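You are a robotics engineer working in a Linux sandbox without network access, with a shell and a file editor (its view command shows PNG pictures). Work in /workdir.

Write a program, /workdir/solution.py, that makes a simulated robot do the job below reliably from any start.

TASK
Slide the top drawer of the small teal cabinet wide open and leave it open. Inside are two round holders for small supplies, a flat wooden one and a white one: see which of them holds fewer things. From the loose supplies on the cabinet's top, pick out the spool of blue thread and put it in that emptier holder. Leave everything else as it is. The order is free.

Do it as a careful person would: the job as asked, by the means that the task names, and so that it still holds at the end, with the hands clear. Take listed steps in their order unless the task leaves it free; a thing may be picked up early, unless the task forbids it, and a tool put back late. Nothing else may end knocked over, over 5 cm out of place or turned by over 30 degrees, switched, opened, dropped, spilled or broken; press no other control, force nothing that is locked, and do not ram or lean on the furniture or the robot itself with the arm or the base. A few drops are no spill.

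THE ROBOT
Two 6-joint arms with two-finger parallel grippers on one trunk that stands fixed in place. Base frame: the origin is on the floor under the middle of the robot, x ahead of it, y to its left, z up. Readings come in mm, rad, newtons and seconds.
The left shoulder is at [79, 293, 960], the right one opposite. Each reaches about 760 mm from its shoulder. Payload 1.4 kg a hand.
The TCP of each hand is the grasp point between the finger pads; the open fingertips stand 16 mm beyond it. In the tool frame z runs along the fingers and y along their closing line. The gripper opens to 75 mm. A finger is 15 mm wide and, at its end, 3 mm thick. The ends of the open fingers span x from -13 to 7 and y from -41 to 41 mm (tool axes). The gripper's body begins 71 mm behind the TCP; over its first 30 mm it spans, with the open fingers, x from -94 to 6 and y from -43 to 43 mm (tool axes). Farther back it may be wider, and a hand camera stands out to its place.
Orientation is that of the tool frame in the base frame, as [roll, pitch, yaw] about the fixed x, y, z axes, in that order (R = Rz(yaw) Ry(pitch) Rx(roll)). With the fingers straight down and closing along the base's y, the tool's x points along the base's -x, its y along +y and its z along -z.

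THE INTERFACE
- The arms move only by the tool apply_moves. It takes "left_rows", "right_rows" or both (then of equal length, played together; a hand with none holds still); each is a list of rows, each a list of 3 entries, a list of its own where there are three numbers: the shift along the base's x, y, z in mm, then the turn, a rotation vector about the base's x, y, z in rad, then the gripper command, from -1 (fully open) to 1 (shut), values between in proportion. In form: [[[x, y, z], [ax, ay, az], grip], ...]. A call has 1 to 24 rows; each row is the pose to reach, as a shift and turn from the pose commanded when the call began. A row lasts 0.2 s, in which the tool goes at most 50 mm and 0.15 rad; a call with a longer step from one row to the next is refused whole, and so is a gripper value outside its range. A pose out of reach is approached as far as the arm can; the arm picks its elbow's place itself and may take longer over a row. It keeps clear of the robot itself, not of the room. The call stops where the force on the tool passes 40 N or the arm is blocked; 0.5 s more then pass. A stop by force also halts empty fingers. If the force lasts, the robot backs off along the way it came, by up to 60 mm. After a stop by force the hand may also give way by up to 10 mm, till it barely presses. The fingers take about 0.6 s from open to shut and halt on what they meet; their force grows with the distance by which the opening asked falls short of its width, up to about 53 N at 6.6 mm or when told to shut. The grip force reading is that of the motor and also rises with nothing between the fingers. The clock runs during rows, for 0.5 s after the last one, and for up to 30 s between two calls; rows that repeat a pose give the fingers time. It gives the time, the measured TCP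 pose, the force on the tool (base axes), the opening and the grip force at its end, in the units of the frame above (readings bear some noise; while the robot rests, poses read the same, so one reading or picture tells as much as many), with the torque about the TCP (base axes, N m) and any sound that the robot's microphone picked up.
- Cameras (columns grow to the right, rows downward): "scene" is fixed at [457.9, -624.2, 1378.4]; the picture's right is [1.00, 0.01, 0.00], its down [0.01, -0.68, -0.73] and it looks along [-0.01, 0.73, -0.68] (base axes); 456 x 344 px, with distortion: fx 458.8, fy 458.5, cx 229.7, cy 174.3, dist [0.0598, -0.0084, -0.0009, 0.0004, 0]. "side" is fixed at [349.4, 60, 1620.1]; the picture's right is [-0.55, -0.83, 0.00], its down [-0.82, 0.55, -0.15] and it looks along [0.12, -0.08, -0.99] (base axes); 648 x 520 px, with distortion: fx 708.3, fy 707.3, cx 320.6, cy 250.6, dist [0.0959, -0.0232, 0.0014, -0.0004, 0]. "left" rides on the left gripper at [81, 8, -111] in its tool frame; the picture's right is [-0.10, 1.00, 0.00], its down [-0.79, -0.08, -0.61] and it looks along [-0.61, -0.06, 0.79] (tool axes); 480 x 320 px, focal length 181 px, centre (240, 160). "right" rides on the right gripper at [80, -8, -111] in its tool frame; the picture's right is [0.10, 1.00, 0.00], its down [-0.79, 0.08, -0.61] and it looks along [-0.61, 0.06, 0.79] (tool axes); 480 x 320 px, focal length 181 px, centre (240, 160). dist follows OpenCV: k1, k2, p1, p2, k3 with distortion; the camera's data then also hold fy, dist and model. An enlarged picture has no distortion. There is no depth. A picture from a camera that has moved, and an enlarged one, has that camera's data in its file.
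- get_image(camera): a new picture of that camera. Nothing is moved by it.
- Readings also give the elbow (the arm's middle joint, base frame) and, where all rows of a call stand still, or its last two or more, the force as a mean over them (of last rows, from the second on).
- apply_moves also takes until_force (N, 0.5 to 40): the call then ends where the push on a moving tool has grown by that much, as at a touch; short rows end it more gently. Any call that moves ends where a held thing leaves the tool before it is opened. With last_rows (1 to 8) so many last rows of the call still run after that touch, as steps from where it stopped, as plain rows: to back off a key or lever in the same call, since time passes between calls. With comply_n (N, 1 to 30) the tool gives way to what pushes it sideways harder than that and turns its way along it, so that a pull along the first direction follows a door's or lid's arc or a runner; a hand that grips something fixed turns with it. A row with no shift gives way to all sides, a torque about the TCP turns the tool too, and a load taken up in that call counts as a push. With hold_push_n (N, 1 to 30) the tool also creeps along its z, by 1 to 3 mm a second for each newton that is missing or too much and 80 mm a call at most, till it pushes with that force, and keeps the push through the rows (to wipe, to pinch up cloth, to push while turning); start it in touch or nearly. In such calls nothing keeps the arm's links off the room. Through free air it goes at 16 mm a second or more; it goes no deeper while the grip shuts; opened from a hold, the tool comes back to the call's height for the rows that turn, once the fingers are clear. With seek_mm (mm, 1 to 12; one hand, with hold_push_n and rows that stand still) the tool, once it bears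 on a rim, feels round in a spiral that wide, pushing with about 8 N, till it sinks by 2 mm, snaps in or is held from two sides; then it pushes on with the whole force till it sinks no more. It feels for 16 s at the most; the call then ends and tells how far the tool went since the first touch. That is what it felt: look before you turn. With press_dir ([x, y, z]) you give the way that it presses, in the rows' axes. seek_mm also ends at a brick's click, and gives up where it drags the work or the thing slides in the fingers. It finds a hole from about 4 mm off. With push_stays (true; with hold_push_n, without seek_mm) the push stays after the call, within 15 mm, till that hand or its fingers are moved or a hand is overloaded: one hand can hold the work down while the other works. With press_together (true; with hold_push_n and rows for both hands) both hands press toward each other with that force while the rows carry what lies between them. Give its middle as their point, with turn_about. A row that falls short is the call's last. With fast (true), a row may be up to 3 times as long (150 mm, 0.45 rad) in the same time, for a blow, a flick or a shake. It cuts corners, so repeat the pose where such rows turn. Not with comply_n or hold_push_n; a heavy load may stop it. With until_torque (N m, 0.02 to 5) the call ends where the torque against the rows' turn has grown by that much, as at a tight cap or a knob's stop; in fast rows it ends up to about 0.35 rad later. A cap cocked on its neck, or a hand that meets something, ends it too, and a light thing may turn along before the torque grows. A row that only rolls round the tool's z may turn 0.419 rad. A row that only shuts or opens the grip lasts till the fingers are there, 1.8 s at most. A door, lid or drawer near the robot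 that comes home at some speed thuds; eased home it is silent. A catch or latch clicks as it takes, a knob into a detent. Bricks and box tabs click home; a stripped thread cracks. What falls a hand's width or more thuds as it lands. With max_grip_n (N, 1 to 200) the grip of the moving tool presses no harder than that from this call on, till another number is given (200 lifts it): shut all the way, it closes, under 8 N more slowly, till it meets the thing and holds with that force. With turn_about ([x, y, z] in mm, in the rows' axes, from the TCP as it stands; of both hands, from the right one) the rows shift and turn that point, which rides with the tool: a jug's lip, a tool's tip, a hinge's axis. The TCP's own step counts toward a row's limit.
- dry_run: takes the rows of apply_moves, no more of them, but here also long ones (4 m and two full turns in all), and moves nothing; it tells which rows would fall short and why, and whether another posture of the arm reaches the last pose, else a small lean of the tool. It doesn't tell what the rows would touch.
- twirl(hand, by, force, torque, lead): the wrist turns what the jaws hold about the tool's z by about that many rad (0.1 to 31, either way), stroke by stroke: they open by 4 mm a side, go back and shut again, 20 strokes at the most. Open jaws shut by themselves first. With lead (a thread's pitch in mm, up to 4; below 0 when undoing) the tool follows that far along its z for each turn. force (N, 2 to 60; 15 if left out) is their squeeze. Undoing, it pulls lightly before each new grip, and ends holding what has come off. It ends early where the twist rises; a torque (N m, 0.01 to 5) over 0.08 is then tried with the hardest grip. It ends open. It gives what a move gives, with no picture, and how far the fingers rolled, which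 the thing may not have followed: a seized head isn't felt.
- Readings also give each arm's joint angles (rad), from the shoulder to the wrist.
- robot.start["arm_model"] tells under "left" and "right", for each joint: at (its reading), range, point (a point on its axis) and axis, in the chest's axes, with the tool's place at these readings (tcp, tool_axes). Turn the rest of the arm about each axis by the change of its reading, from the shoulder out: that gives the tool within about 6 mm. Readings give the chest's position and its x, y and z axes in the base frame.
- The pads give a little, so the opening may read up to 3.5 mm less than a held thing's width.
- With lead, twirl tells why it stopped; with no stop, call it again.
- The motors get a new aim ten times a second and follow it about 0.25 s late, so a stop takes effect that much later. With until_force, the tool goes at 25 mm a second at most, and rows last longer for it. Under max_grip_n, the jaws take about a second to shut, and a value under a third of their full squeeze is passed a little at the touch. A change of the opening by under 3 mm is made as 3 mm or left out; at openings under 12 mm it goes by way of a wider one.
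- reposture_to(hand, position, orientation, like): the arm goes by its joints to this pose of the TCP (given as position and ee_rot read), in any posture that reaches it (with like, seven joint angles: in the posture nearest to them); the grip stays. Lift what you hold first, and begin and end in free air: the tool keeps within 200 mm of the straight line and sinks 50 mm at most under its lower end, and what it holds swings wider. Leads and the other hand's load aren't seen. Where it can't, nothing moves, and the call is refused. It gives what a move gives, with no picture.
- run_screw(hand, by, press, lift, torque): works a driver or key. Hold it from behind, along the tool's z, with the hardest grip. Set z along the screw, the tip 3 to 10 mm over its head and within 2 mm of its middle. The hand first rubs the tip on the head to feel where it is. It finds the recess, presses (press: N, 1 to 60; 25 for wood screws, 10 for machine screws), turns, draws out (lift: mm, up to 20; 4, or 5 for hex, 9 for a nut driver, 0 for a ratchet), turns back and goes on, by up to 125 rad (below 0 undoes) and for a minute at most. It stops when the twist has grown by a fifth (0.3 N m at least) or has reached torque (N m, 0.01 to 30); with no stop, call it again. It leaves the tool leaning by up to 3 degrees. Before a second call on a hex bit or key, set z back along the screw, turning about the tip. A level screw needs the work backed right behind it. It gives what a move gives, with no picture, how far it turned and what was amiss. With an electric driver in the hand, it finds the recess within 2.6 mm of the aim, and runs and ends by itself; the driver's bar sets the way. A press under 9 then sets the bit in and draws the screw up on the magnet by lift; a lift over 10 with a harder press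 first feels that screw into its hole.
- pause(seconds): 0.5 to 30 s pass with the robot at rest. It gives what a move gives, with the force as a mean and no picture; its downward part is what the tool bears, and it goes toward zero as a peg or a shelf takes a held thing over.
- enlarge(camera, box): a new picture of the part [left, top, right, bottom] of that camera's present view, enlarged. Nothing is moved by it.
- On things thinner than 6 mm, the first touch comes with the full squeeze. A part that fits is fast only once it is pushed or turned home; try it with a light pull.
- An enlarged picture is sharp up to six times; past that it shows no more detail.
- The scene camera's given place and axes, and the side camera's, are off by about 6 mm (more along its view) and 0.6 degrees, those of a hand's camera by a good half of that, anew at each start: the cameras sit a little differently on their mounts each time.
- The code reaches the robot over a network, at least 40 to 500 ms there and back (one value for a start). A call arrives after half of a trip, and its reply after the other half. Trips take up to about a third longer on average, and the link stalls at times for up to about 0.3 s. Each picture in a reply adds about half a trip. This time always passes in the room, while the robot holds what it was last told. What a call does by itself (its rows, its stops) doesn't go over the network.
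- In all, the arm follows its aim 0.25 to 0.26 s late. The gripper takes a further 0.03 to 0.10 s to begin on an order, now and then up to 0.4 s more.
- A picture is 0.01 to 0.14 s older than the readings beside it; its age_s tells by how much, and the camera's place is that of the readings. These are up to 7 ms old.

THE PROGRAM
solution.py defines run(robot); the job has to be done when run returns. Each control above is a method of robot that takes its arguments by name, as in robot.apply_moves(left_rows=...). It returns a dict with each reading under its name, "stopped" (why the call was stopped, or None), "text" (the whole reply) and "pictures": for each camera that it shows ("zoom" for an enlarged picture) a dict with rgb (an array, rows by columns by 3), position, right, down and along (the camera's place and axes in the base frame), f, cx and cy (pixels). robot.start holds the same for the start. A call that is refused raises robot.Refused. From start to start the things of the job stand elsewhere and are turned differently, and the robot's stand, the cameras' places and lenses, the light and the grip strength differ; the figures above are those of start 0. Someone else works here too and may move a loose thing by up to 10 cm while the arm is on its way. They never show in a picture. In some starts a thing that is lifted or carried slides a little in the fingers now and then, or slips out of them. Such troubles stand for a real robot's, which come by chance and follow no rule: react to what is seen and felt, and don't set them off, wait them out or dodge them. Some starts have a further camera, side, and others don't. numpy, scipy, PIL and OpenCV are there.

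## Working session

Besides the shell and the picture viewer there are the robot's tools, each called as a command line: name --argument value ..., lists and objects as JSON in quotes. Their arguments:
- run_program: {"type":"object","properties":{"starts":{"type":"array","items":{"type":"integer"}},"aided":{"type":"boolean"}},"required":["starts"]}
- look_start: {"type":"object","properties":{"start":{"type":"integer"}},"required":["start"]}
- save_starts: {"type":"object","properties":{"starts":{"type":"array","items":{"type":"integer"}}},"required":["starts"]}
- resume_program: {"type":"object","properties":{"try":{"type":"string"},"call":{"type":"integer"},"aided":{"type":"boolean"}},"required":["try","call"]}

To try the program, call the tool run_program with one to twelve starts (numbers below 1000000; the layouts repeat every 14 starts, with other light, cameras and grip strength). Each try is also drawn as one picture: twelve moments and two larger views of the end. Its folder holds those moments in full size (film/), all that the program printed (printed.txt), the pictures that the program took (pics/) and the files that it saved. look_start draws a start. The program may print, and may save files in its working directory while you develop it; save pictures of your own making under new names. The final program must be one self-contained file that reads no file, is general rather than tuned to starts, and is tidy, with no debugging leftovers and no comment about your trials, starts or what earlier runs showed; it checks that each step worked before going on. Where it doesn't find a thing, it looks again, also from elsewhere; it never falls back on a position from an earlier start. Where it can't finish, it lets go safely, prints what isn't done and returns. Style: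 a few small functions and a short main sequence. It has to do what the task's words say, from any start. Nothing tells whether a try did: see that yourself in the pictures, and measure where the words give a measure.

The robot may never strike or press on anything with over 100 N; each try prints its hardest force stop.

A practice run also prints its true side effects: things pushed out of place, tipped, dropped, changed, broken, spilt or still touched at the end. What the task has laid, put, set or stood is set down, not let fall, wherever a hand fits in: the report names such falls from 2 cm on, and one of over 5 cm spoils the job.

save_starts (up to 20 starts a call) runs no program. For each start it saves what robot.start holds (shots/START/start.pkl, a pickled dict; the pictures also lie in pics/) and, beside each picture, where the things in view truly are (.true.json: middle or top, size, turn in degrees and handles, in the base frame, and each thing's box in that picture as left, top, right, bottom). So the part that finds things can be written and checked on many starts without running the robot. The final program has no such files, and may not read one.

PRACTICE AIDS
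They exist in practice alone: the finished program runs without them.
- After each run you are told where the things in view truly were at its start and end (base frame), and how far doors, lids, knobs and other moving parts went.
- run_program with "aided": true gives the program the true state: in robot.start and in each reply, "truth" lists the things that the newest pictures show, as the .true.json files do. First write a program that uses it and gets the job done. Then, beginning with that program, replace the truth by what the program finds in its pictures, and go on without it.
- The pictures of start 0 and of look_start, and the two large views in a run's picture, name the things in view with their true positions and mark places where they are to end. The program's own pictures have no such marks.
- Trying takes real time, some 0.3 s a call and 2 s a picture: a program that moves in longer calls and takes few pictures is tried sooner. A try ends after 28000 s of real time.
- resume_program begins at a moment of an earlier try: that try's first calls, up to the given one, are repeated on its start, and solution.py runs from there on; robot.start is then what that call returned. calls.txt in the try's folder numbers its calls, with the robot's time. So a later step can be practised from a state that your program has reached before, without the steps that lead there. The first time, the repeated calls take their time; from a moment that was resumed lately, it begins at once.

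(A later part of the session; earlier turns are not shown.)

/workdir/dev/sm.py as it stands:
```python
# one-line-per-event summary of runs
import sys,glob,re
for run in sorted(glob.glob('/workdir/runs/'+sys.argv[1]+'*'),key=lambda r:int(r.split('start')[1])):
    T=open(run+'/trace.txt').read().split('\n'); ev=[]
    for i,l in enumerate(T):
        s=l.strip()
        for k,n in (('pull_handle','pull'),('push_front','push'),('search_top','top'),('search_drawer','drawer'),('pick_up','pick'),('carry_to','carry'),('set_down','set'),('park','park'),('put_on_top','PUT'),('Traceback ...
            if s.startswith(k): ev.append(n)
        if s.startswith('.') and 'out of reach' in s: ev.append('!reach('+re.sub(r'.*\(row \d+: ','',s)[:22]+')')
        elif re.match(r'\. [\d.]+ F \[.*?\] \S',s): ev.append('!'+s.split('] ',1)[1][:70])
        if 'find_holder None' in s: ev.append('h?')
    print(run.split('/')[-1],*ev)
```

```bash
cd /workdir; ls; ls dev; wc -l dev/p1.py dev/p2.py dev/p3.py; python3 dev/sm.py 016
```

```text
__pycache__
dev
pics
runs
shots
solution.py
start0
viz
S.npy
base.py
data.py
draw.py
e1.py
e2.py
e3.py
e4.py
e5.py
e6.py
ed.py
fitted.pkl
kin.py
lib.py
mk.sh
mont.py
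p1.py
p2.py
p3.py
rv.py
see.py
sm.py
t1.py
t10.py
t11.py
t12.py
t13.py
t14.py
t15.py
t16.py
t17.py
t18.py
t19.py
t2.py
t20.py
t21.py
t3.py
t4.py
t5.py
t6.py
t7.py
t8.py
t9.py
tr.py
tt.sh
v1.py
v2.py
v3.py
v4.py
v5.py
v6.py
v7.py
v8.py
vis.py
wrap.py
  313 dev/p1.py
  119 dev/p2.py
  511 dev/p3.py
  943 total
016_start28 park pull push top park top pick carry set park
016_start32 park pull push top pick carry set park
016_start34 park pull push top park top pick top pick top pick top pick top pick top pick top pick top pick top pick park
016_start38 park pull push top pick top park
```

```bash
cd /workdir; cat dev/p1.py
```

```text
"""Open the teal cabinet's top drawer and put the spool of blue thread into the emptier holder.

Lengths are in mm. Poses are 4x4 matrices in the cabinet's frame: the origin is on the floor
under the handle of the shut top drawer, x points into the cabinet, y to the left and z up.
"""
import itertools
from collections import namedtuple

import cv2
import numpy as np
from scipy.optimize import least_squares
from scipy.spatial.transform import Rotation

# The cabinet as boxes [low corner, high corner], with the drawer shut.
BODY = np.array([[40., -140, 0], [440, 140, 620]])
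PANEL = np.array([[40., -114, 494], [53, 114, 594]])
HANDLE = np.array([[-6., -60, 546], [40, 60, 558]])
TRAY = np.array([[53., -100, 515], [400, 100, 580]])
FURNITURE = np.array([[[-400., 190, 0], [440, 400, 920]], [[-400, -400, 0], [440, -190, 920]]])  # may stand beside it
OPEN, WIDE_OPEN = 300, 280  # how far the drawer is drawn, and the least that will do
TOP, FLOOR, RIM = BODY[1, 2], TRAY[0, 2], 539
SEAT = {'white': 523, 'wooden': 541}  # the height at which a thing rests in each holder
THREAD, FLANGE = (12.5, 15.6), (14, 21.5)  # the spool's radii and half lengths

# The hand in the tool frame; a finger's y counts outward from its pad.
FINGER_BACK = np.array([[8.2, 0.6, 15.4], [7.2, 6.9, -14.2], [8.2, 21, -50.3], [7, 22, -62]])
FINGER_PAD = np.array([[-5.3, 0, 14.2], [-23.1, 0, -8.6], [-42.6, 0, -39.5], [-90, 0, -62]])
PALM = np.array([[-94., -43, -240], [6, 43, -71]])
CAMERA = np.array([[70., -20, -133], [100, 20, -103]])
CAMERA_ROD = np.array([[6., -12, -126], [70, 12, -112]])
WRIST = np.array([-44., 0, -166])

# The left arm: its shoulder in the base frame, and its links from the upright axis to the wrist.
SHOULDER = np.array([60., 300, 960])
SHOULDER_LINK, STRETCHED_ARM, WRIST_LINK = 20, 516, 74
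GRIPS = [(7, 0), (13, 0), (10, 6), (15, 6)]  # how far above the spool's middle, and short of it

# Places to look from: the tool's position, tilt and roll.
OVERVIEW = ((-100, 40, 840), 22, 60)
TOP_VIEWS = [((10, 10, 790), 35, 85), OVERVIEW, ((-100, -50, 780), 40, 0)]
DRAWER_VIEWS = [((-110, 15, 760), 10, 90), ((-30, 35, 700), 20, 90), ((-190, 35, 690), 5, 90)]

X, Y, Z = np.eye(3)
Spool = namedtuple('Spool', 'centre axis')
Fit = namedtuple('Fit', 'match common_move slide')
Holder = namedtuple('Holder', 'kind centre radius')
inv, norm = np.linalg.inv, np.linalg.norm


class Unfinished(Exception):
    """A step of the job could not be done."""


# ---------------------------------------------------------------- geometry

def unit(vectors):
    return vectors / norm(vectors, axis=-1, keepdims=True)


def turn(vector):
    return Rotation.from_rotvec(vector).as_matrix()


def pose(position, rotation=np.eye(3)):
    T = np.eye(4)
    T[:3, :3], T[:3, 3] = rotation, position
    return T


def apply(T, points):
    return np.asarray(points, float) @ T[:3, :3].T + T[:3, 3]


def nudged(T, delta):
    """The pose shifted by delta[:3] and turned in its place by delta[3:]."""
    return pose(T[:3, 3] + delta[:3], turn(delta[3:]) @ T[:3, :3])


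def difference(start, goal):
    spin = Rotation.from_matrix(goal[:3, :3] @ start[:3, :3].T).as_rotvec()
    return np.r_[goal[:3, 3] - start[:3, 3], spin]


def tool(position, azimuth, tilt, roll=0):
    """A tool pose whose fingers lean from straight down toward the azimuth (degrees)."""
    angles = [azimuth, 180 - tilt, roll]
    return pose(position, Rotation.from_euler('ZYZ', angles, degrees=True).as_matrix())


def corners(box):
    return np.array(list(itertools.product(*box.T)))


def box_gaps(points, boxes):
    """How far each point lies outside the nearest of the boxes; negative inside."""
    points = points[..., None, :]
    return np.maximum(boxes[:, 0] - points, points - boxes[:, 1]).max(-1).min(-1, initial=np.inf)


def cylinder(spool, radius, start, end):
    """Points round both ends of a cylinder on the spool's axis."""
    across = np.linalg.svd(spool.axis[None])[2][1:]
    angles = np.linspace(0, 2 * np.pi, 24, endpoint=False)
    ring = spool.centre + radius * np.c_[np.cos(angles), np.sin(angles)] @ across
    return np.vstack([ring + start * spool.axis, ring + end * spool.axis])


def hand_parts(opening):
    """The corner points of the hand's convex parts in the tool frame."""
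    edges = np.stack([FINGER_BACK, FINGER_BACK * [1, 0, 1], FINGER_PAD], 1) + Y * opening / 2
    pieces = [edges[k:k + 2].reshape(-1, 3) * [1, side, 1] for k in range(3) for side in (1, -1)]
    return pieces + [corners(PALM), corners(CAMERA), corners(CAMERA_ROD)]


def meeting_point(starts, rays):
    """The point nearest to several lines."""
    across = np.eye(3) - np.einsum('ni,nj->nij', rays, rays)
    return np.linalg.lstsq(across.sum(0), np.einsum('nij,nj->i', across, starts), rcond=None)[0]


# ---------------------------------------------------------------- pictures

def grown(mask, pixels):
    """The mask grown by so many pixels, or shrunk if the number is negative."""
    disc = cv2.getStructuringElement(cv2.MORPH_ELLIPSE, (2 * abs(int(pixels)) + 1,) * 2)
    return (cv2.dilate if pixels > 0 else cv2.erode)(mask.astype(np.uint8), disc) > 0


def blobs(mask, least):
    """The connected parts of a mask that have more than so many pixels, largest first."""
    _, labels, stats, _ = cv2.connectedComponentsWithStats(mask.astype(np.uint8))
    areas = stats[1:, cv2.CC_STAT_AREA]
    return [labels == k + 1 for k in np.argsort(-areas) if areas[k] > least]


def middle(mask):
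    return np.argwhere(mask).mean(0)[::-1]


def sample(image, pixels):
    """The image's values at a two-dimensional array of pixels; zero outside it."""
    return cv2.remap(image.astype(np.float32), pixels.astype(np.float32), None, cv2.INTER_LINEAR)


def white_balance(rgb):
    colours, gains = rgb[::3, ::3].reshape(-1, 3).astype(float), np.ones(3)
    for limit in (0.3, 0.2, 0.12):
        tinted = colours * gains
        grey = colours[(np.ptp(tinted, axis=1) < limit * tinted.max(1)) & (colours.max(1) < 245)]
        if len(grey):
            gains = grey.mean() / grey.mean(0)
    return gains


class View:
    """A picture freed of distortion and colour cast. Its camera sits at anchor @ mount."""

    def __init__(self, picture, gains=None):
        rgb, self.f = np.ascontiguousarray(picture['rgb']), picture['f']
        self.centre = np.array([picture['cx'], picture['cy']]) - 0.5
        self.gains = white_balance(rgb) if gains is None else gains
        self.hidden = np.zeros(rgb.shape[:2], bool)
        if 'dist' in picture:
            ideal = np.array([[self.f, 0, self.centre[0]], [0, self.f, self.centre[1]], Z])
            lens = ideal + np.diag([0, picture['fy'] - self.f, 0])
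            rgb, inside = (cv2.undistort(image, lens, np.array(picture['dist'], float), None, ideal)
                           for image in (rgb, np.ones(rgb.shape[:2], np.uint8)))
            self.hidden = grown(inside == 0, 4)
        self.rgb = cv2.GaussianBlur((rgb * self.gains).astype(np.float32), (0, 0), 0.7)
        axes = np.array([picture['right'], picture['down'], picture['along']]).T
        self.anchor = pose(picture['position'], Rotation.from_matrix(axes).as_matrix())
        self.mount = np.eye(4)
        self.doubt = np.repeat([6, 0.011], 3)

    @property
    def camera(self):
        return self.anchor @ self.mount

    @property
    def eye(self):
        return self.camera[:3, 3]

    def rays(self, pixels, camera=None):
        flat = (np.asarray(pixels, float) - self.centre) / self.f
        own = unit(np.concatenate([flat, np.ones_like(flat[..., :1])], -1))
        return own @ (self.camera if camera is None else camera)[:3, :3].T

    def pixels(self, points):
        seen = apply(inv(self.camera), points)
        return self.centre + self.f * seen[..., :2] / np.maximum(seen[..., 2:], 5)

    def on_level(self, pixel, height):
        ray = self.rays(pixel)
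        return self.eye + ray * (height - self.eye[2]) / ray[2]

    def cover(self, points):
        """The pixels that the convex hull of the points covers."""
        hull = cv2.convexHull(np.round(self.pixels(points) * 16).astype(np.int32))
        return cv2.fillConvexPoly(np.zeros(self.hidden.shape, np.uint8), hull, 1, shift=4) > 0


def teal(rgb):
    r, g, b = np.moveaxis(rgb, -1, 0)
    return g - r - 1.5 * np.maximum(0, b - 1.1 * g) - np.maximum(0, r - b) > 0.15 * (g + 15)


def blueness(rgb):
    return (rgb[..., 2] - rgb[..., :2].max(-1)) / (rgb[..., 2] + 15)


def pale(rgb):
    return np.ptp(rgb, axis=-1) < 0.22 * rgb.max(-1)


def wooden(rgb):
    r, g, b = np.moveaxis(rgb, -1, 0)
    return np.minimum(r, g) - b > 0.15 * (r + 15)


def mount_shift(view, opening):
    """How far a hand's camera sits from its given place, told by the edges of the fingers."""
    line = np.vstack([FINGER_PAD[2::-1], FINGER_BACK[:3]]) + Y * opening / 2
    edges = np.linspace(line[:-1], line[1:], 10)[1:-1]
    points = apply(view.anchor, np.hstack([edges, edges * [1, -1, 1]]))
    normals = unit(np.gradient(view.pixels(points), axis=0)).reshape(-1, 2) @ [[0, 1], [-1, 0]]
    best = np.zeros(3)
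    for step in (1, 0.25):
        shifts = best + step * np.array(list(itertools.product(range(-10, 11), repeat=3)))
        pixels = view.pixels(points.reshape(-1, 3) - (shifts @ view.anchor[:3, :3].T)[:, None])
        one, other = (np.log(sample(view.rgb, pixels + side * normals) + 10) for side in (1, -1))
        contrast = np.sqrt(norm(one - other, axis=-1)).mean(1)
        best = shifts[np.argmax(contrast - 0.0002 * (shifts ** 2).sum(1))]
    return best


# ---------------------------------------------------------------- seeing the cabinet

def teal_outline(view):
    """Pixels on the outer edges of the teal patches, to a fraction of a pixel."""
    mask = grown(grown(teal(view.rgb) & (view.rgb[..., 0] < 140), -1), 1)
    contours, _ = cv2.findContours(mask.astype(np.uint8), cv2.RETR_EXTERNAL, cv2.CHAIN_APPROX_NONE)
    loops = [contour[:, 0] for contour in contours if cv2.contourArea(contour) > 300]
    unusable = grown(grown(mask, 8), -10) | grown(np.pad(view.hidden, 1, constant_values=1), 4)[1:-1, 1:-1]
    pixels = np.vstack(loops + [np.zeros((1, 2), int)])
    keep = np.flatnonzero(~unusable[pixels[:, 1], pixels[:, 0]])[::3]
    if len(keep) < 10:
        return np.zeros((0, 2))
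    along = np.vstack([np.roll(loop, -3, 0) - np.roll(loop, 3, 0) for loop in loops])[keep]
    pixels, normals = pixels[keep], unit(along + 1e-6) @ [[0, 1], [-1, 0]]
    steps = np.arange(-3, 3.01, 0.25)
    profile = sample(view.rgb @ [-1, 0.5, 0.5], pixels[:, None] + steps[:, None] * normals[:, None])
    fall = profile[:, :-8] - profile[:, 8:]
    weight = np.maximum(fall - 0.6 * fall.max(1, keepdims=True), 0) + 1e-9
    return pixels + normals * (weight @ steps[4:-4] / weight.sum(1))[:, None]


def passing_angle(eye, rays, box):
    """The angle by which each ray passes outside the box; negative where it hits."""
    axis, a, b = np.array(list(itertools.product(range(3), (0, 1), (0, 1)))).T
    i, j = (axis + 1) % 3, (axis + 2) % 3
    facing = np.array([eye < box[0], eye > box[1]])
    on_edge = np.eye(3)[i] * box[a, i][:, None] + np.eye(3)[j] * box[b, j][:, None]
    normals = unit(np.cross(np.eye(3)[axis], on_edge - eye)[facing[a, i] != facing[b, j]])
    normals *= np.sign(normals @ (eye - box.mean(0)))[:, None]
    return (rays @ normals.T).max(1, initial=-1)


def outline_gaps(view, outline, camera, slide):
    """How many pixels each outline point lies outside the cabinet or the drawer's front."""
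    eye, rays = camera[:3, 3], view.rays(outline, camera)
    body, panel = (passing_angle(eye, rays, box) for box in (BODY, PANEL - X * slide))
    if slide > 40:
        body = np.where((abs(panel) < abs(body)) | (panel < 0), panel, body)
    return body * view.f


def fit_views(views, slide, freedom=0, play=0):
    """Moves the views, each within its doubt and all together by the freedom, and the drawer by
    the play, till the teal outlines match the cabinet."""
    outlines = [teal_outline(view) for view in views]

    def unpack(x):
        common = nudged(np.eye(4), freedom * np.array([x[0], x[1], 0, 0, 0, x[2] / 250]))
        own = x[4:].reshape(-1, 6)
        return common, [common @ nudged(v.anchor, d * v.doubt) for v, d in zip(views, own)]

    def gaps(x):
        return np.concatenate([outline_gaps(view, outline, anchor @ view.mount, slide + play * x[3])
                               for view, outline, anchor in zip(views, outlines, unpack(x)[1])])

    def misfit(x, scale):
        gap = gaps(x) / scale
        soft = np.where(gap < 0, gap / np.sqrt(1 + gap ** 2), np.sqrt(np.log1p(gap ** 2)))
        return np.r_[0.6 * scale ** 0.25 * soft, x]

    x = np.zeros(4 + 6 * len(views))
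    for scale in (40, 15, 6, 2.5, 1)[0 if freedom else 1:]:
        x = least_squares(misfit, x, args=(scale,), max_nfev=15, ftol=1e-4).x
    matched = abs(gaps(x)) < 1.5
    common, anchors = unpack(x)
    for view, anchor in zip(views, anchors):
        view.anchor = anchor
    return Fit(matched.sum() / max(len(matched), 60), common, slide + play * x[3])


def drawer_slide(view):
    """How far the drawer's teal front stands out of the cabinet."""
    rays = view.rays(teal_outline(view))
    rays = rays[passing_angle(view.eye, rays, BODY) * view.f > 6]
    slides = np.arange(0, 340, 2)
    votes = [np.sum(np.exp(-(passing_angle(view.eye, rays, PANEL - X * slide) * view.f / 3) ** 2))
             for slide in slides]
    return slides[np.argmax(votes)] if max(votes) > 12 else 0
```

```bash
cd /workdir; cat dev/p2.py
```

```text
# ---------------------------------------------------------------- seeing the things

def whole(spool):
    return cylinder(spool, FLANGE[0], -FLANGE[1], FLANGE[1])


def spool_picture(view, spool):
    """Where the spool's thread and its nearer flange would show."""
    side = np.copysign(1, spool.axis @ (view.eye - spool.centre))
    flange = view.cover(cylinder(spool, FLANGE[0], side * THREAD[1], side * FLANGE[1]))
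    thread = view.cover(cylinder(spool, THREAD[0], -THREAD[1], THREAD[1]))
    return thread & ~flange & ~view.hidden, flange & ~view.hidden


def blue_patches(view, least):
    """The blue patches, largest first, each outlined against its own shade of blue."""
    score = blueness(view.rgb) * ~(view.hidden | teal(view.rgb))
    return [grown(core, 3) & (score > 0.6 * np.median(score[core])) for core in blobs(score > 0.12, least)]


def fit_spool(view, guess, axes):
    """The spool near the guess, along one of the axes, that explains a blue patch best, or None."""
    best, best_match = None, 0.6
    for patch, axis in itertools.product(blue_patches(view, 150)[:2], axes):
        aim, distance = middle(patch), norm(guess - view.eye)
        for _ in range(4):
            spool = Spool(view.eye + distance * view.rays(aim), axis)
            thread, flange = spool_picture(view, spool)
            if not thread.any():
                break
            aim = aim + middle(patch) - middle(thread)
            distance *= np.sqrt(thread.sum() / patch.sum())
        match = (thread & patch).sum() / (thread | patch).sum()
        if match > best_match and pale(view.rgb[flange]).sum() > 0.6 * flange.sum():
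            best, best_match = spool, match
    return best


def behind_front(view, slide):
    """The view with what the drawer's front hides of its inside marked as hidden."""
    if view.eye[0] < PANEL[1, 0] - slide:
        view.hidden = view.hidden | view.cover(corners(PANEL - X * slide))
    return view


def level_picture(view, low, high, height, step):
    """The view laid on a level plane: grid points, their colours and which of them are seen."""
    xs, ys = (np.arange(low[k], high[k], step) for k in (0, 1))
    points = np.stack(np.meshgrid(xs, ys, height, indexing='ij'), -1)[:, :, 0]
    pixels = view.pixels(points)
    return points, sample(view.rgb, pixels), sample(~view.hidden, pixels) > 0.99


def ring_match(image, seen, radius):
    """For each pixel, how much of the circle round it is an edge that is brighter inside."""
    slope = np.stack(np.gradient(cv2.GaussianBlur(image, (0, 0), 1)))
    slope *= grown(seen, -3) / np.sqrt((slope ** 2).sum(0) + 0.07 ** 2)
    offsets = np.mgrid[-radius - 3:radius + 4, -radius - 3:radius + 4] + 1e-6
    distance = norm(offsets, axis=0)
    ring = np.exp(-(distance - radius) ** 2 / 2)
    kernels = -offsets / distance * ring / ring.sum()
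    return sum(cv2.filter2D(part, -1, kernel, borderType=cv2.BORDER_CONSTANT)
               for part, kernel in zip(slope, kernels))


def find_holder(view, slide, kind, radii=range(34, 61), least=0.5):
    """The white or the wooden holder in the drawer, or None."""
    points, rgb, seen = level_picture(view, TRAY[0] - X * slide - 10, [BODY[0, 0], TRAY[1, 1] + 10], RIM, 1)
    colour = (pale if kind == 'white' else wooden)(rgb) & seen
    fitting = cv2.blur(1. * colour, (50, 50)) > 0.4 * cv2.blur(1. * seen, (50, 50))
    matches = np.array([ring_match(np.log(rgb[..., 0] + 10), seen, r) * fitting for r in radii])
    size, row, column = np.unravel_index(matches.argmax(), matches.shape)
    return Holder(kind, points[row, column], radii[size]) if matches.max() > least else None


def things_in(view, holder):
    """Where things lie in the holder, told by colour or fine detail; None if it is hidden."""
    low, high = holder.centre - holder.radius, holder.centre + holder.radius
    points, rgb, seen = level_picture(view, low, high, RIM, 0.5)
    distance = norm(points - holder.centre, axis=-1)
    inside = distance < holder.radius - 4
    if not seen[inside].all():
        return None
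    shade = np.log(cv2.GaussianBlur(rgb, (0, 0), 1) + 10)
    tint = shade - shade.mean(-1, keepdims=True)
    coloured = norm(tint - np.median(tint[inside], 0), axis=-1) > 0.17
    detail = np.sqrt(abs(cv2.cornerMinEigenVal(shade.mean(-1), 15))) * (distance < 0.7 * holder.radius)
    things = grown(grown(coloured & inside | (detail > 0.036), -4), 4)
    return [points[thing].mean(0) - holder.centre for thing in blobs(things, 120)
            for _ in range(max(1, round(thing.sum() / 1700)))]


def free_spot(holder, things):
    """The place nearest to the holder's middle that is clear of its things, from that middle."""
    spots = [np.array([x, y, 0]) for x, y in itertools.product(range(-20, 21, 4), repeat=2)]
    return max((spot for spot in spots if norm(spot) <= holder.radius - 25),
               key=lambda spot: min([35] + [norm(spot - thing) for thing in things]) - 0.1 * norm(spot))


def clutter_boxes(views, spool):
    """Boxes round the other things on the top: places that no view shows as bare teal."""
    covered = []
    for height in range(5, 56, 10):
        bare, other = False, False
        for view in views:
            points, rgb, seen = level_picture(view, BODY[0] + 6, BODY[1] - 5, TOP + height, 3)
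            if spool:
                seen &= sample(grown(view.cover(whole(spool)), 3), view.pixels(points)) == 0
            thing = grown(grown(seen & ~teal(rgb), 3), -3)
            bare, other = bare | (seen & ~thing), other | thing
        covered.append(other & ~bare)
    boxes = []
    for mask, height in ((covered[0], 18), (np.all(covered, 0), 100)):
        for thing in blobs(grown(grown(mask, -1), 1), 12):
            foot = points[thing]
            boxes.append([[*foot.min(0)[:2] - 2, TOP], [*foot.max(0)[:2] + 2, TOP + height]])
    return np.reshape(boxes, (-1, 2, 3))
```

```bash
cd /workdir; cat dev/p3.py
```

```text
# ---------------------------------------------------------------- the arms

class Arm:
    """One arm with its camera, which tells by how much the arm's readings are off."""

    def __init__(self, cell, side):
        self.cell, self.side, self.sign = cell, side, 1 if side == 'left' else -1
        self.error = self.usual_error = np.zeros(6)
        self.load, self.taken_at = None, None  # the held spool in the tool frame, and its grasp pose
        self.read(cell.robot.start)
        self.asked_opening = self.opening
        view = View(cell.robot.start['pictures'][side])
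        self.given_mount = inv(self.reading) @ view.anchor
        view.anchor, view.mount = np.eye(4), self.given_mount
        self.mount = pose(mount_shift(view, self.opening)) @ self.given_mount

    def read(self, reply):
        rotation = Rotation.from_euler('xyz', reply[f'{self.side}_ee_rot']).as_matrix()
        self.reading = pose(reply[f'{self.side}_position'], rotation)
        self.opening = reply[f'{self.side}_opening']

    @property
    def pose(self):
        return nudged(self.cell.from_base @ self.reading, self.error)

    def view(self, picture, gains=None):
        view = View(picture, gains)
        self.reading = view.anchor @ inv(self.given_mount)
        view.anchor, view.mount, view.doubt = self.pose, self.mount, np.repeat([6, 0.05], 3)
        covers = [view.cover(apply(view.anchor, part)) for part in hand_parts(self.opening)[:-2]]
        view.hidden = grown(np.any(covers, 0), view.f / 90)
        return view

    def learn(self, view, thorough):
        self.error = difference(self.cell.from_base @ self.reading, view.anchor)
        if thorough:
            self.usual_error = self.error

    def look(self, thorough=False, play=0):
        """Takes a picture and corrects the hand's pose, and with play the drawer's slide, by it."""
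        self.error = self.usual_error
        view = self.view(self.cell.robot.get_image(camera=self.side)['pictures'][self.side])
        if not thorough:
            view.doubt = np.repeat([3.5, 0.02], 3)
        fit = fit_views([view], drawer_slide(view) if play else self.cell.slide, play=play)
        if fit.match > 0.2:
            self.learn(view, thorough)
            self.cell.slide = fit.slide
        view.anchor = self.pose
        return view

    def zoom(self, view, point, radius):
        """An enlarged picture round a point of the view just taken."""
        size = np.array(view.hidden.shape[::-1])
        half = np.clip(view.f * radius / apply(inv(view.camera), point)[2], 27, size[1] / 2) * size / size[1]
        centre = np.clip(view.pixels(point), half, size - half)
        box = [int(edge) for edge in (*centre - half, *centre + half)]
        return self.view(self.cell.robot.enlarge(camera=self.side, box=box)['pictures']['zoom'], view.gains)

    def rows(self, steps):
        to_base = self.cell.from_base[:3, :3]
        grip = float(np.clip(1 - self.asked_opening / 37.5, -1, 1))
        return {f'{self.side}_rows': [[*(step.reshape(2, 3) @ to_base).tolist(), grip] for step in steps]}

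    def play(self, steps, **options):
        reply = self.cell.robot.apply_moves(**self.rows(steps), **options)
        self.read(reply)
        return not reply['stopped'] and 'out of reach' not in reply['text']

    def move(self, goal, speed=150, **options):
        """Goes straight to a pose; tells whether it got there without a stop."""
        way = difference(self.pose, goal)
        count = int(max(norm(way[:3]) / (0.2 * speed), norm(way[3:]) / 0.12)) + 1
        for rows in map(len, np.array_split(range(count), count // 23 + 1)):
            if not self.play([way * min(k + 1, rows) / count for k in range(rows + 1)], **options):
                return False
        return True

    def settle(self, goal, speed=60):
        """Goes to a pose and takes up what the soft joints leave."""
        for _ in range(3):
            if not self.move(goal, speed):
                return False
            if norm(difference(self.pose, goal)[:3]) < 1.5:
                break
        return True

    def set_fingers(self, opening, **options):
        self.asked_opening = opening
        self.play(np.zeros((3, 6)), **options)

    def reaches(self, T):
        reply = self.cell.robot.dry_run(**self.rows([difference(self.pose, T)]))
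        return not reply.get(f'{self.side} hand would fall short')

    def spare_reach(self, T):
        """How much farther the arm could stretch at a pose."""
        reading = inv(self.cell.from_base) @ nudged(T, -self.error)
        wrist = apply(reading, WRIST) - SHOULDER * [1, self.sign, 1]
        outward = unit(wrist * [1, 1, 0])
        link = unit(reading[:3, 2] @ outward * outward + reading[2, 2] * Z)
        return STRETCHED_ARM - norm(wrist - WRIST_LINK * link - SHOULDER_LINK * outward)

    def room(self, poses, boxes, opening, load=None):
        """The least room between hand and boxes, less a doubt that grows away from the fingers."""
        parts = hand_parts(opening) + ([whole(load)[::6]] if load else [])
        ends = np.array([pair for part in parts for pair in itertools.combinations(part, 2)])
        own = np.linspace(ends[:, 0], ends[:, 1], 7).reshape(-1, 3)
        return min((box_gaps(apply(T, own), boxes) - 0.07 * norm(own, axis=1)).min() for T in poses)

    def travel(self, goal):
        """Goes to a pose by the lowest way that keeps clear of the cabinet and its things."""
        start, boxes = self.pose, self.cell.obstacles()
        needed = min(10, self.room([start, goal], boxes, self.opening, self.load) - 2)
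        way = [start, goal]
        for height in np.arange(max(start[2, 3], goal[2, 3]), TOP + 200, 25):
            poses = [nudged(a, difference(a, b) * share) for a, b in zip(way, way[1:])
                     for share in np.linspace(0, 1, 15)]
            if self.room(poses, boxes, self.opening, self.load) >= needed:
                break
            way = [start] + [pose(Z * (height - T[2, 3])) @ T for T in (start, goal)] + [goal]
        return all(self.move(T, 80 if self.load else 150) for T in way[1:])

    def look_from(self, place):
        """Looks from a place that is given for the left arm and mirrored for the right."""
        position, tilt, roll = place
        self.asked_opening = 75
        self.travel(tool(np.multiply(position, [1, self.sign, 1]), 0, tilt, roll * self.sign))
        return self.look(thorough=place == OVERVIEW, play=30 if place == DRAWER_VIEWS[0] else 0)

    def park(self):
        self.asked_opening = 75
        self.move(pose(Z * np.clip(900 - self.pose[2, 3], 0, 100)) @ self.pose)
        self.move(self.cell.from_base @ tool([290, 300 * self.sign, 960], 0, 10))


class Cell:
    """The robot and what it knows of the cabinet."""

    def __init__(self, robot):
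        self.robot, self.from_base = robot, np.eye(4)
        self.slide, self.holders = 0, {}
        self.clutter = np.array([[[*BODY[0, :2], TOP], [*BODY[1, :2], TOP + 100]]])
        self.arms = [Arm(self, 'left'), Arm(self, 'right')]
        self.arm = None

    def use_arm_for(self, point):
        """Makes the arm on the point's side the working one; tells whether that is a change."""
        leftward = apply(inv(self.from_base), point)[1] + (12 * self.arm.sign if self.arm else 12)
        wanted, other = self.arms if leftward > 0 else self.arms[::-1]
        if wanted is self.arm:
            return False
        other.park()
        self.arm = wanted
        return True

    def obstacles(self, spot=None):
        """Boxes to keep clear of; of the holder in which the spot lies, only its bottom."""
        wall = TRAY * [1, 0, 1] + [[0, TRAY[1, 1], 0], [0, TRAY[1, 1] + 8, 0]]
        floor = TRAY * [1, 1, 0] + [Z * (FLOOR - 20), Z * FLOOR]
        boxes = [box - X * self.slide for box in (PANEL, HANDLE, floor, wall, np.sort(wall * [1, -1, 1], 0))]
        for holder in self.holders.values():
            top = SEAT[holder.kind] if spot is not None and lies_in(holder, spot) else RIM + 6
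            boxes.append([[*holder.centre[:2] - holder.radius, FLOOR], [*holder.centre[:2] + holder.radius, top]])
        return np.array([BODY, *boxes, *self.clutter])


def lies_in(holder, point):
    return norm((point - holder.centre)[:2]) < holder.radius - 8 and point[2] < RIM + 45


def backed(T, distance):
    return T @ pose(-Z * distance)


def best_pose(arm, choices, opening, spot):
    """Of choices of (cost, pose), the cheapest pose that is in reach and leaves room, or None."""
    boxes = np.vstack([arm.cell.obstacles(spot), FURNITURE])
    rated = []
    for cost, T in choices:
        spare = arm.spare_reach(T)
        room = arm.room([T, backed(T, 25), backed(T, 50)], boxes, opening) if spare > -5 else -np.inf
        if room > -5:
            rated.append((cost + 3 * max(0, 6 - room) + 2 * max(0, 12 - spare), T))
    rated.sort(key=lambda choice: choice[0])
    return next((T for _, T in rated[:40] if arm.reaches(backed(T, 12))), None)


# ---------------------------------------------------------------- the cabinet and its drawer

def guess_cabinet(views):
    """The frame change to the cabinet that explains the views best, or None if none does."""
    patches = [(view, blobs(grown(teal(view.rgb) & (view.rgb[..., 0] < 140), -2), 400)) for view in views]
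    sights = [(view.eye, view.rays(middle(found[0]))) for view, found in patches if found]
    if len(sights) < 2:
        return None
    x, y, _ = meeting_point(*map(np.array, zip(*sights)))
    anchors, fits = [view.anchor for view in views], []
    for yaw in np.arctan2(y, x) + np.array([0, -0.5, 0.5]):
        guess = pose(160 * X) @ inv(pose([x, y, 0], turn(Z * yaw)))
        for view, anchor in zip(views, anchors):
            view.anchor = guess @ anchor
        fit = fit_views(views, 0, freedom=60)
        fits.append((fit.match, fit.common_move @ guess))
    for view, anchor in zip(views, anchors):
        view.anchor = anchor
    match, change = max(fits, key=lambda fit: fit[0])
    return change if match > 0.3 else None


def find_cabinet(cell):
    """Places the cabinet roughly from the first pictures, then finely from a nearer look."""
    pictures = cell.robot.start['pictures']
    views = [View(pictures[name]) for name in ('scene', 'side') if name in pictures]
    views += [arm.view(pictures[arm.side]) for arm in cell.arms]
    change = guess_cabinet(views)
    for arm, azimuth in itertools.product(cell.arms, (-30, 30)):
        if change is None:
            arm.park()
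            arm.move(tool([350, 250 * arm.sign, 1000], azimuth, 25))
            views.append(arm.view(cell.robot.get_image(camera=arm.side)['pictures'][arm.side]))
            change = guess_cabinet(views)
    if change is None:
        raise Unfinished('the teal cabinet was not found')
    cell.from_base = change
    for view in views:
        view.anchor = change @ view.anchor
    cell.use_arm_for(HANDLE.mean(0))
    views.append(cell.arm.look_from(OVERVIEW))
    views[-1].anchor = change @ cell.arm.reading
    fit = fit_views(views, 0, freedom=20)
    if fit.match < 0.3:
        raise Unfinished('the teal thing in view does not have the shape of the cabinet')
    cell.from_base = fit.common_move @ change
    cell.arm.learn(views[-1], thorough=True)


def pull_handle(cell, attempt):
    """Pinches the bar of the handle and draws the drawer out as far as the arm can."""
    arm = cell.arm

    def hold(slide, tilt, lean):
        return tool([-slide, 12 * arm.sign, HANDLE[:, 2].mean()], 0, tilt, 90 * arm.sign) @ pose(0, turn(-Y * lean))

    styles = [(25, 0.15), (30, 0.15), (30, 0.25), (35, 0.25), (40, 0.25), (40, 0.35), (45, 0.35)]
    style = next((style for style in styles if arm.spare_reach(hold(cell.slide, *style)) > 12), styles[-1])
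    grasp = backed(hold(cell.slide, *style), (3, -2, 7)[attempt % 3])
    arm.asked_opening = 38
    arm.travel(backed(grasp, 80))
    arm.look()
    if arm.settle(backed(grasp, 25)) and arm.settle(grasp):
        arm.set_fingers(0, max_grip_n=25)
        if 7 < arm.opening < 17:
            end = next((end for end in range(OPEN + 10, 160, -20) if arm.reaches(hold(end + 25, 12, 0.1))), 160)
            arm.move(backed(hold(end, 12, 0.1), 3), speed=60)
            cell.slide = -arm.pose[0, 3]
    arm.set_fingers(34)
    arm.move(pose([8, 0, 80]) @ arm.pose, speed=60)


def push_front(cell):
    """Draws the drawer farther with shut fingers behind its front, where the arm is less cramped."""
    arm = cell.arm
    start, end = (tool([PANEL[1, 0] + ahead, 20 * arm.sign, PANEL[1, 2] + 2], 0, -10, 90 * arm.sign)
                  for ahead in (25 - cell.slide, 4 - OPEN))
    arm.asked_opening = 0
    arm.travel(pose(50 * Z) @ start)
    arm.look()
    if arm.settle(start):
        arm.settle(end, speed=50)
        cell.slide = PANEL[1, 0] + 4 - arm.pose[0, 3]
    arm.move(pose(15 * X) @ arm.pose, speed=60)
    arm.move(pose(60 * Z) @ arm.pose)


def open_drawer(cell):
    for attempt in range(6):
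        if cell.slide < 150:
            pull_handle(cell, attempt)
        else:
            push_front(cell)
        cell.arm.look_from(DRAWER_VIEWS[0])
        if cell.slide >= WIDE_OPEN:
            return
    raise Unfinished(f'the drawer is open by only {cell.slide:.0f} mm')


def survey_drawer(cell, place):
    """Looks into the drawer and notes where the holders are."""
    view = cell.arm.look_from(place)
    for kind in SEAT:
        holder = find_holder(view, cell.slide, kind)
        if holder:
            cell.holders[kind] = holder
    return view


def contents(cell, place):
    """The things in each holder that shows from the place."""
    view = survey_drawer(cell, place)
    found = {kind: things_in(cell.arm.zoom(view, holder.centre, holder.radius + 20), holder)
             for kind, holder in cell.holders.items()}
    return {kind: things for kind, things in found.items() if things is not None}


def emptier_holder(cell):
    """Counts the things in both holders; gives the kind with fewer, and its things."""
    things = {}
    for place in DRAWER_VIEWS:
        things.update(contents(cell, place))
        counts = {kind: len(found) for kind, found in things.items()}
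        if len(set(counts.values())) == 2:
            print(f"The wooden holder has {counts['wooden']} things, the white one {counts['white']}.")
            kind = min(counts, key=counts.get)
            return kind, things[kind]
    raise Unfinished(f'could not tell which holder has fewer things (counted {counts})')


# ---------------------------------------------------------------- the spool

def spot_spool(arm, view):
    """The spool, if the view just taken shows it on the top or in the drawer."""
    axes = [Z] + [turn(Z * angle) @ X for angle in np.arange(0, np.pi, np.pi / 18)]
    drawer = np.array([TRAY[0] - X * arm.cell.slide, [BODY[0, 0], TRAY[1, 1], FLOOR]])
    for patch, box in itertools.product(blue_patches(view, 4), (BODY, drawer)):
        guess = view.on_level(middle(patch), box[1, 2] + 22)
        if np.all(abs(guess - box.mean(0))[:2] < np.ptp(box, axis=0)[:2] / 2 + 15):
            near = arm.zoom(view, guess, 40)
            spool = fit_spool(near if box is BODY else behind_front(near, arm.cell.slide), guess, axes)
            if spool and norm(spool.centre - guess) < 15 + 0.15 * norm(guess - view.eye):
                seats = [SEAT[kind] for kind, holder in arm.cell.holders.items() if lies_in(holder, guess)]
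                return rested(spool, view.eye, max(seats, default=box[1, 2]))
    return None


def rested(spool, eye, level):
    """The spool moved along the line of sight toward resting on the level, the more so from afar."""
    sight = spool.centre - eye
    rise = level - whole(spool)[:, 2].min()
    return Spool(spool.centre + sight * rise * sight[2] / (sight[2] ** 2 + 100 ** 2), spool.axis)


def search_top(cell):
    views, spool = [], None
    for place in TOP_VIEWS:
        views.append(cell.arm.look_from(place))
        spool = spot_spool(cell.arm, views[-1]) or spool
    cell.clutter = clutter_boxes(views, spool)
    return spool


def search_drawer(cell):
    for place in DRAWER_VIEWS:
        spool = spot_spool(cell.arm, survey_drawer(cell, place))
        if spool:
            return spool
    return None


def plan_grasp(arm, spool):
    """Gives a grasp pose and the opening for it. A lying spool is taken across or by its ends."""
    if abs(spool.axis[2]) > 0.7:
        ways = [(range(-45, 46, 15), 55), (range(-45, 46, 5), 42)]
    else:
        heading = np.degrees(np.arctan2(spool.axis[1], spool.axis[0]))
        ways = [([(heading + 90) % 180 - 90], 50), ([heading % 180 - 90], 65)]
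    for azimuths, opening in ways:
        choices = [(abs(tilt - 20) + 0.15 * abs(azimuth) + 0.5 * height + 2 * short,
                    tool(spool.centre + Z * height, azimuth, tilt) @ pose([2, 0, -short]))
                   for azimuth in azimuths for tilt in range(0, 76, 5) for height, short in GRIPS]
        grasp = best_pose(arm, choices, opening, spool.centre)
        if grasp is not None:
            return grasp, opening
    return None, None


def holding(arm):
    if not 20 < arm.opening < 48:
        arm.load = None
    return arm.load is not None


def pick_up(arm, spool, grasp):
    """Closes in on the spool, looking again at each step, and lifts it; tells whether it did."""
    arm.travel(pose(20 * Z) @ backed(grasp, 70))
    for distance in (35, 0):
        seen = spot_spool(arm, arm.look())
        if not seen or norm(seen.centre - spool.centre) > 15 or abs(seen.axis @ spool.axis) < 0.9:
            return False
        grasp, spool = pose(seen.centre - spool.centre) @ grasp, seen
        arm.settle(backed(grasp, distance))
    if norm(difference(arm.pose, grasp)[:3]) < 7:
        arm.set_fingers(0, max_grip_n=20)
        arm.load = Spool(apply(inv(arm.pose), spool.centre) * [1, 0, 1], spool.axis @ arm.pose[:3, :3])
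        arm.taken_at = arm.pose
    if holding(arm):
        arm.move(pose(40 * Z) @ backed(arm.pose, 5), speed=50)
    if not holding(arm):
        let_go(arm)
    return holding(arm)


def let_go(arm):
    arm.load = None
    arm.set_fingers(max(48, arm.opening + 18))
    arm.move(pose(65 * Z) @ arm.pose, speed=60)


def resting_pose(arm, spot, azimuth, tilt):
    """The tool pose in which the foot of the held spool touches the spot."""
    T = tool(0, azimuth, tilt)
    axis = T[:3, :3] @ arm.load.axis
    foot = apply(T, arm.load.centre) - FLANGE[1] * axis[2] * axis
    foot[2] = apply(T, whole(arm.load))[:, 2].min()
    return pose(spot - foot) @ T


def plan_release(arm, spot):
    """A release pose at the spot, tilted as nearly as the room allows as the spool was taken."""
    tilt = np.degrees(np.arccos(-arm.taken_at[2, 2]))
    choices = [(abs(change) + 0.1 * abs(azimuth), resting_pose(arm, spot, azimuth, tilt + change))
               for change in range(-20, 11, 5) for azimuth in range(-30, 31, 15)]
    return best_pose(arm, choices, arm.opening + 23, spot)


def holder_moved(cell, kind):
    """Looks past the held spool at the holder and notes its new place, if it has one."""
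    arm, holder = cell.arm, cell.holders[kind]
    view = behind_front(arm.look(), cell.slide)
    arm.zoom(view, apply(arm.pose, arm.load.centre), 40)
    view.hidden |= grown(view.cover(apply(view.anchor, whole(arm.load))), 4)
    seen = find_holder(view, cell.slide, kind, [holder.radius], least=0.3)
    if seen and norm(seen.centre - holder.centre) > 14:
        cell.holders[kind] = seen
    return cell.holders[kind] is seen


def set_down(arm, release):
    """Lowers the spool till it rests and lets go of it."""
    arm.settle(pose(12 * Z) @ release)
    arm.move(pose(-3 * Z) @ release, speed=20)
    let_go(arm)


def put_on_top(arm):
    """Stands the held spool at the top's front, where it is easy to take, or else where it was."""
    spots = (np.array([BODY[0, 0] + 32, y * arm.sign, TOP]) for y in range(100, -101, -20))
    releases = (plan_release(arm, spot) for spot in spots if box_gaps(spot, arm.cell.clutter) > 30)
    release = next((T for T in releases if T is not None), arm.taken_at)
    arm.travel(pose(30 * Z) @ release)
    set_down(arm, release)


def carry_to_holder(cell, kind, spot):
    """Carries the spool over the holder, following that by sight; tells if it set it down there."""
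    arm = cell.arm
    for _ in range(4):
        release = plan_release(arm, np.r_[cell.holders[kind].centre[:2], SEAT[kind]] + spot)
        if release is None:
            break
        for height in (75, 40):
            arm.travel(pose(Z * height) @ release)
            if not holding(arm):
                return False
            if holder_moved(cell, kind):
                break
        else:
            set_down(arm, release)
            return True
    put_on_top(arm)
    return False


def deliver_spool(cell, kind, things):
    """Brings the spool to the holder, till it is seen there or the holder has a thing more."""
    for _ in range(10):
        spool = search_top(cell) or search_drawer(cell)
        if not spool:
            raise Unfinished('the spool of blue thread was not found')
        if lies_in(cell.holders[kind], spool.centre):
            return
        if cell.use_arm_for(spool.centre):
            continue
        grasp, opening = plan_grasp(cell.arm, spool)
        if grasp is None:
            raise Unfinished('the spool is out of reach, or there is no room to take it')
        cell.arm.asked_opening = opening
        if pick_up(cell.arm, spool, grasp) and carry_to_holder(cell, kind, free_spot(cell.holders[kind], things)):
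            if len(contents(cell, DRAWER_VIEWS[0]).get(kind, [])) > len(things):
                return
    raise Unfinished('the spool could not be brought into the holder')


def run(robot):
    cell = Cell(robot)
    try:
        find_cabinet(cell)
        open_drawer(cell)
        kind, things = emptier_holder(cell)
        deliver_spool(cell, kind, things)
        if cell.slide < WIDE_OPEN - 10:
            open_drawer(cell)
        print(f'Done: the drawer is open by {cell.slide:.0f} mm and the spool is in the {kind} holder.')
    except (Unfinished, robot.Refused) as trouble:
        print(f'Not done: {trouble}.')
    if cell.arm:
        if holding(cell.arm):
            put_on_top(cell.arm)
        cell.arm.park()
```

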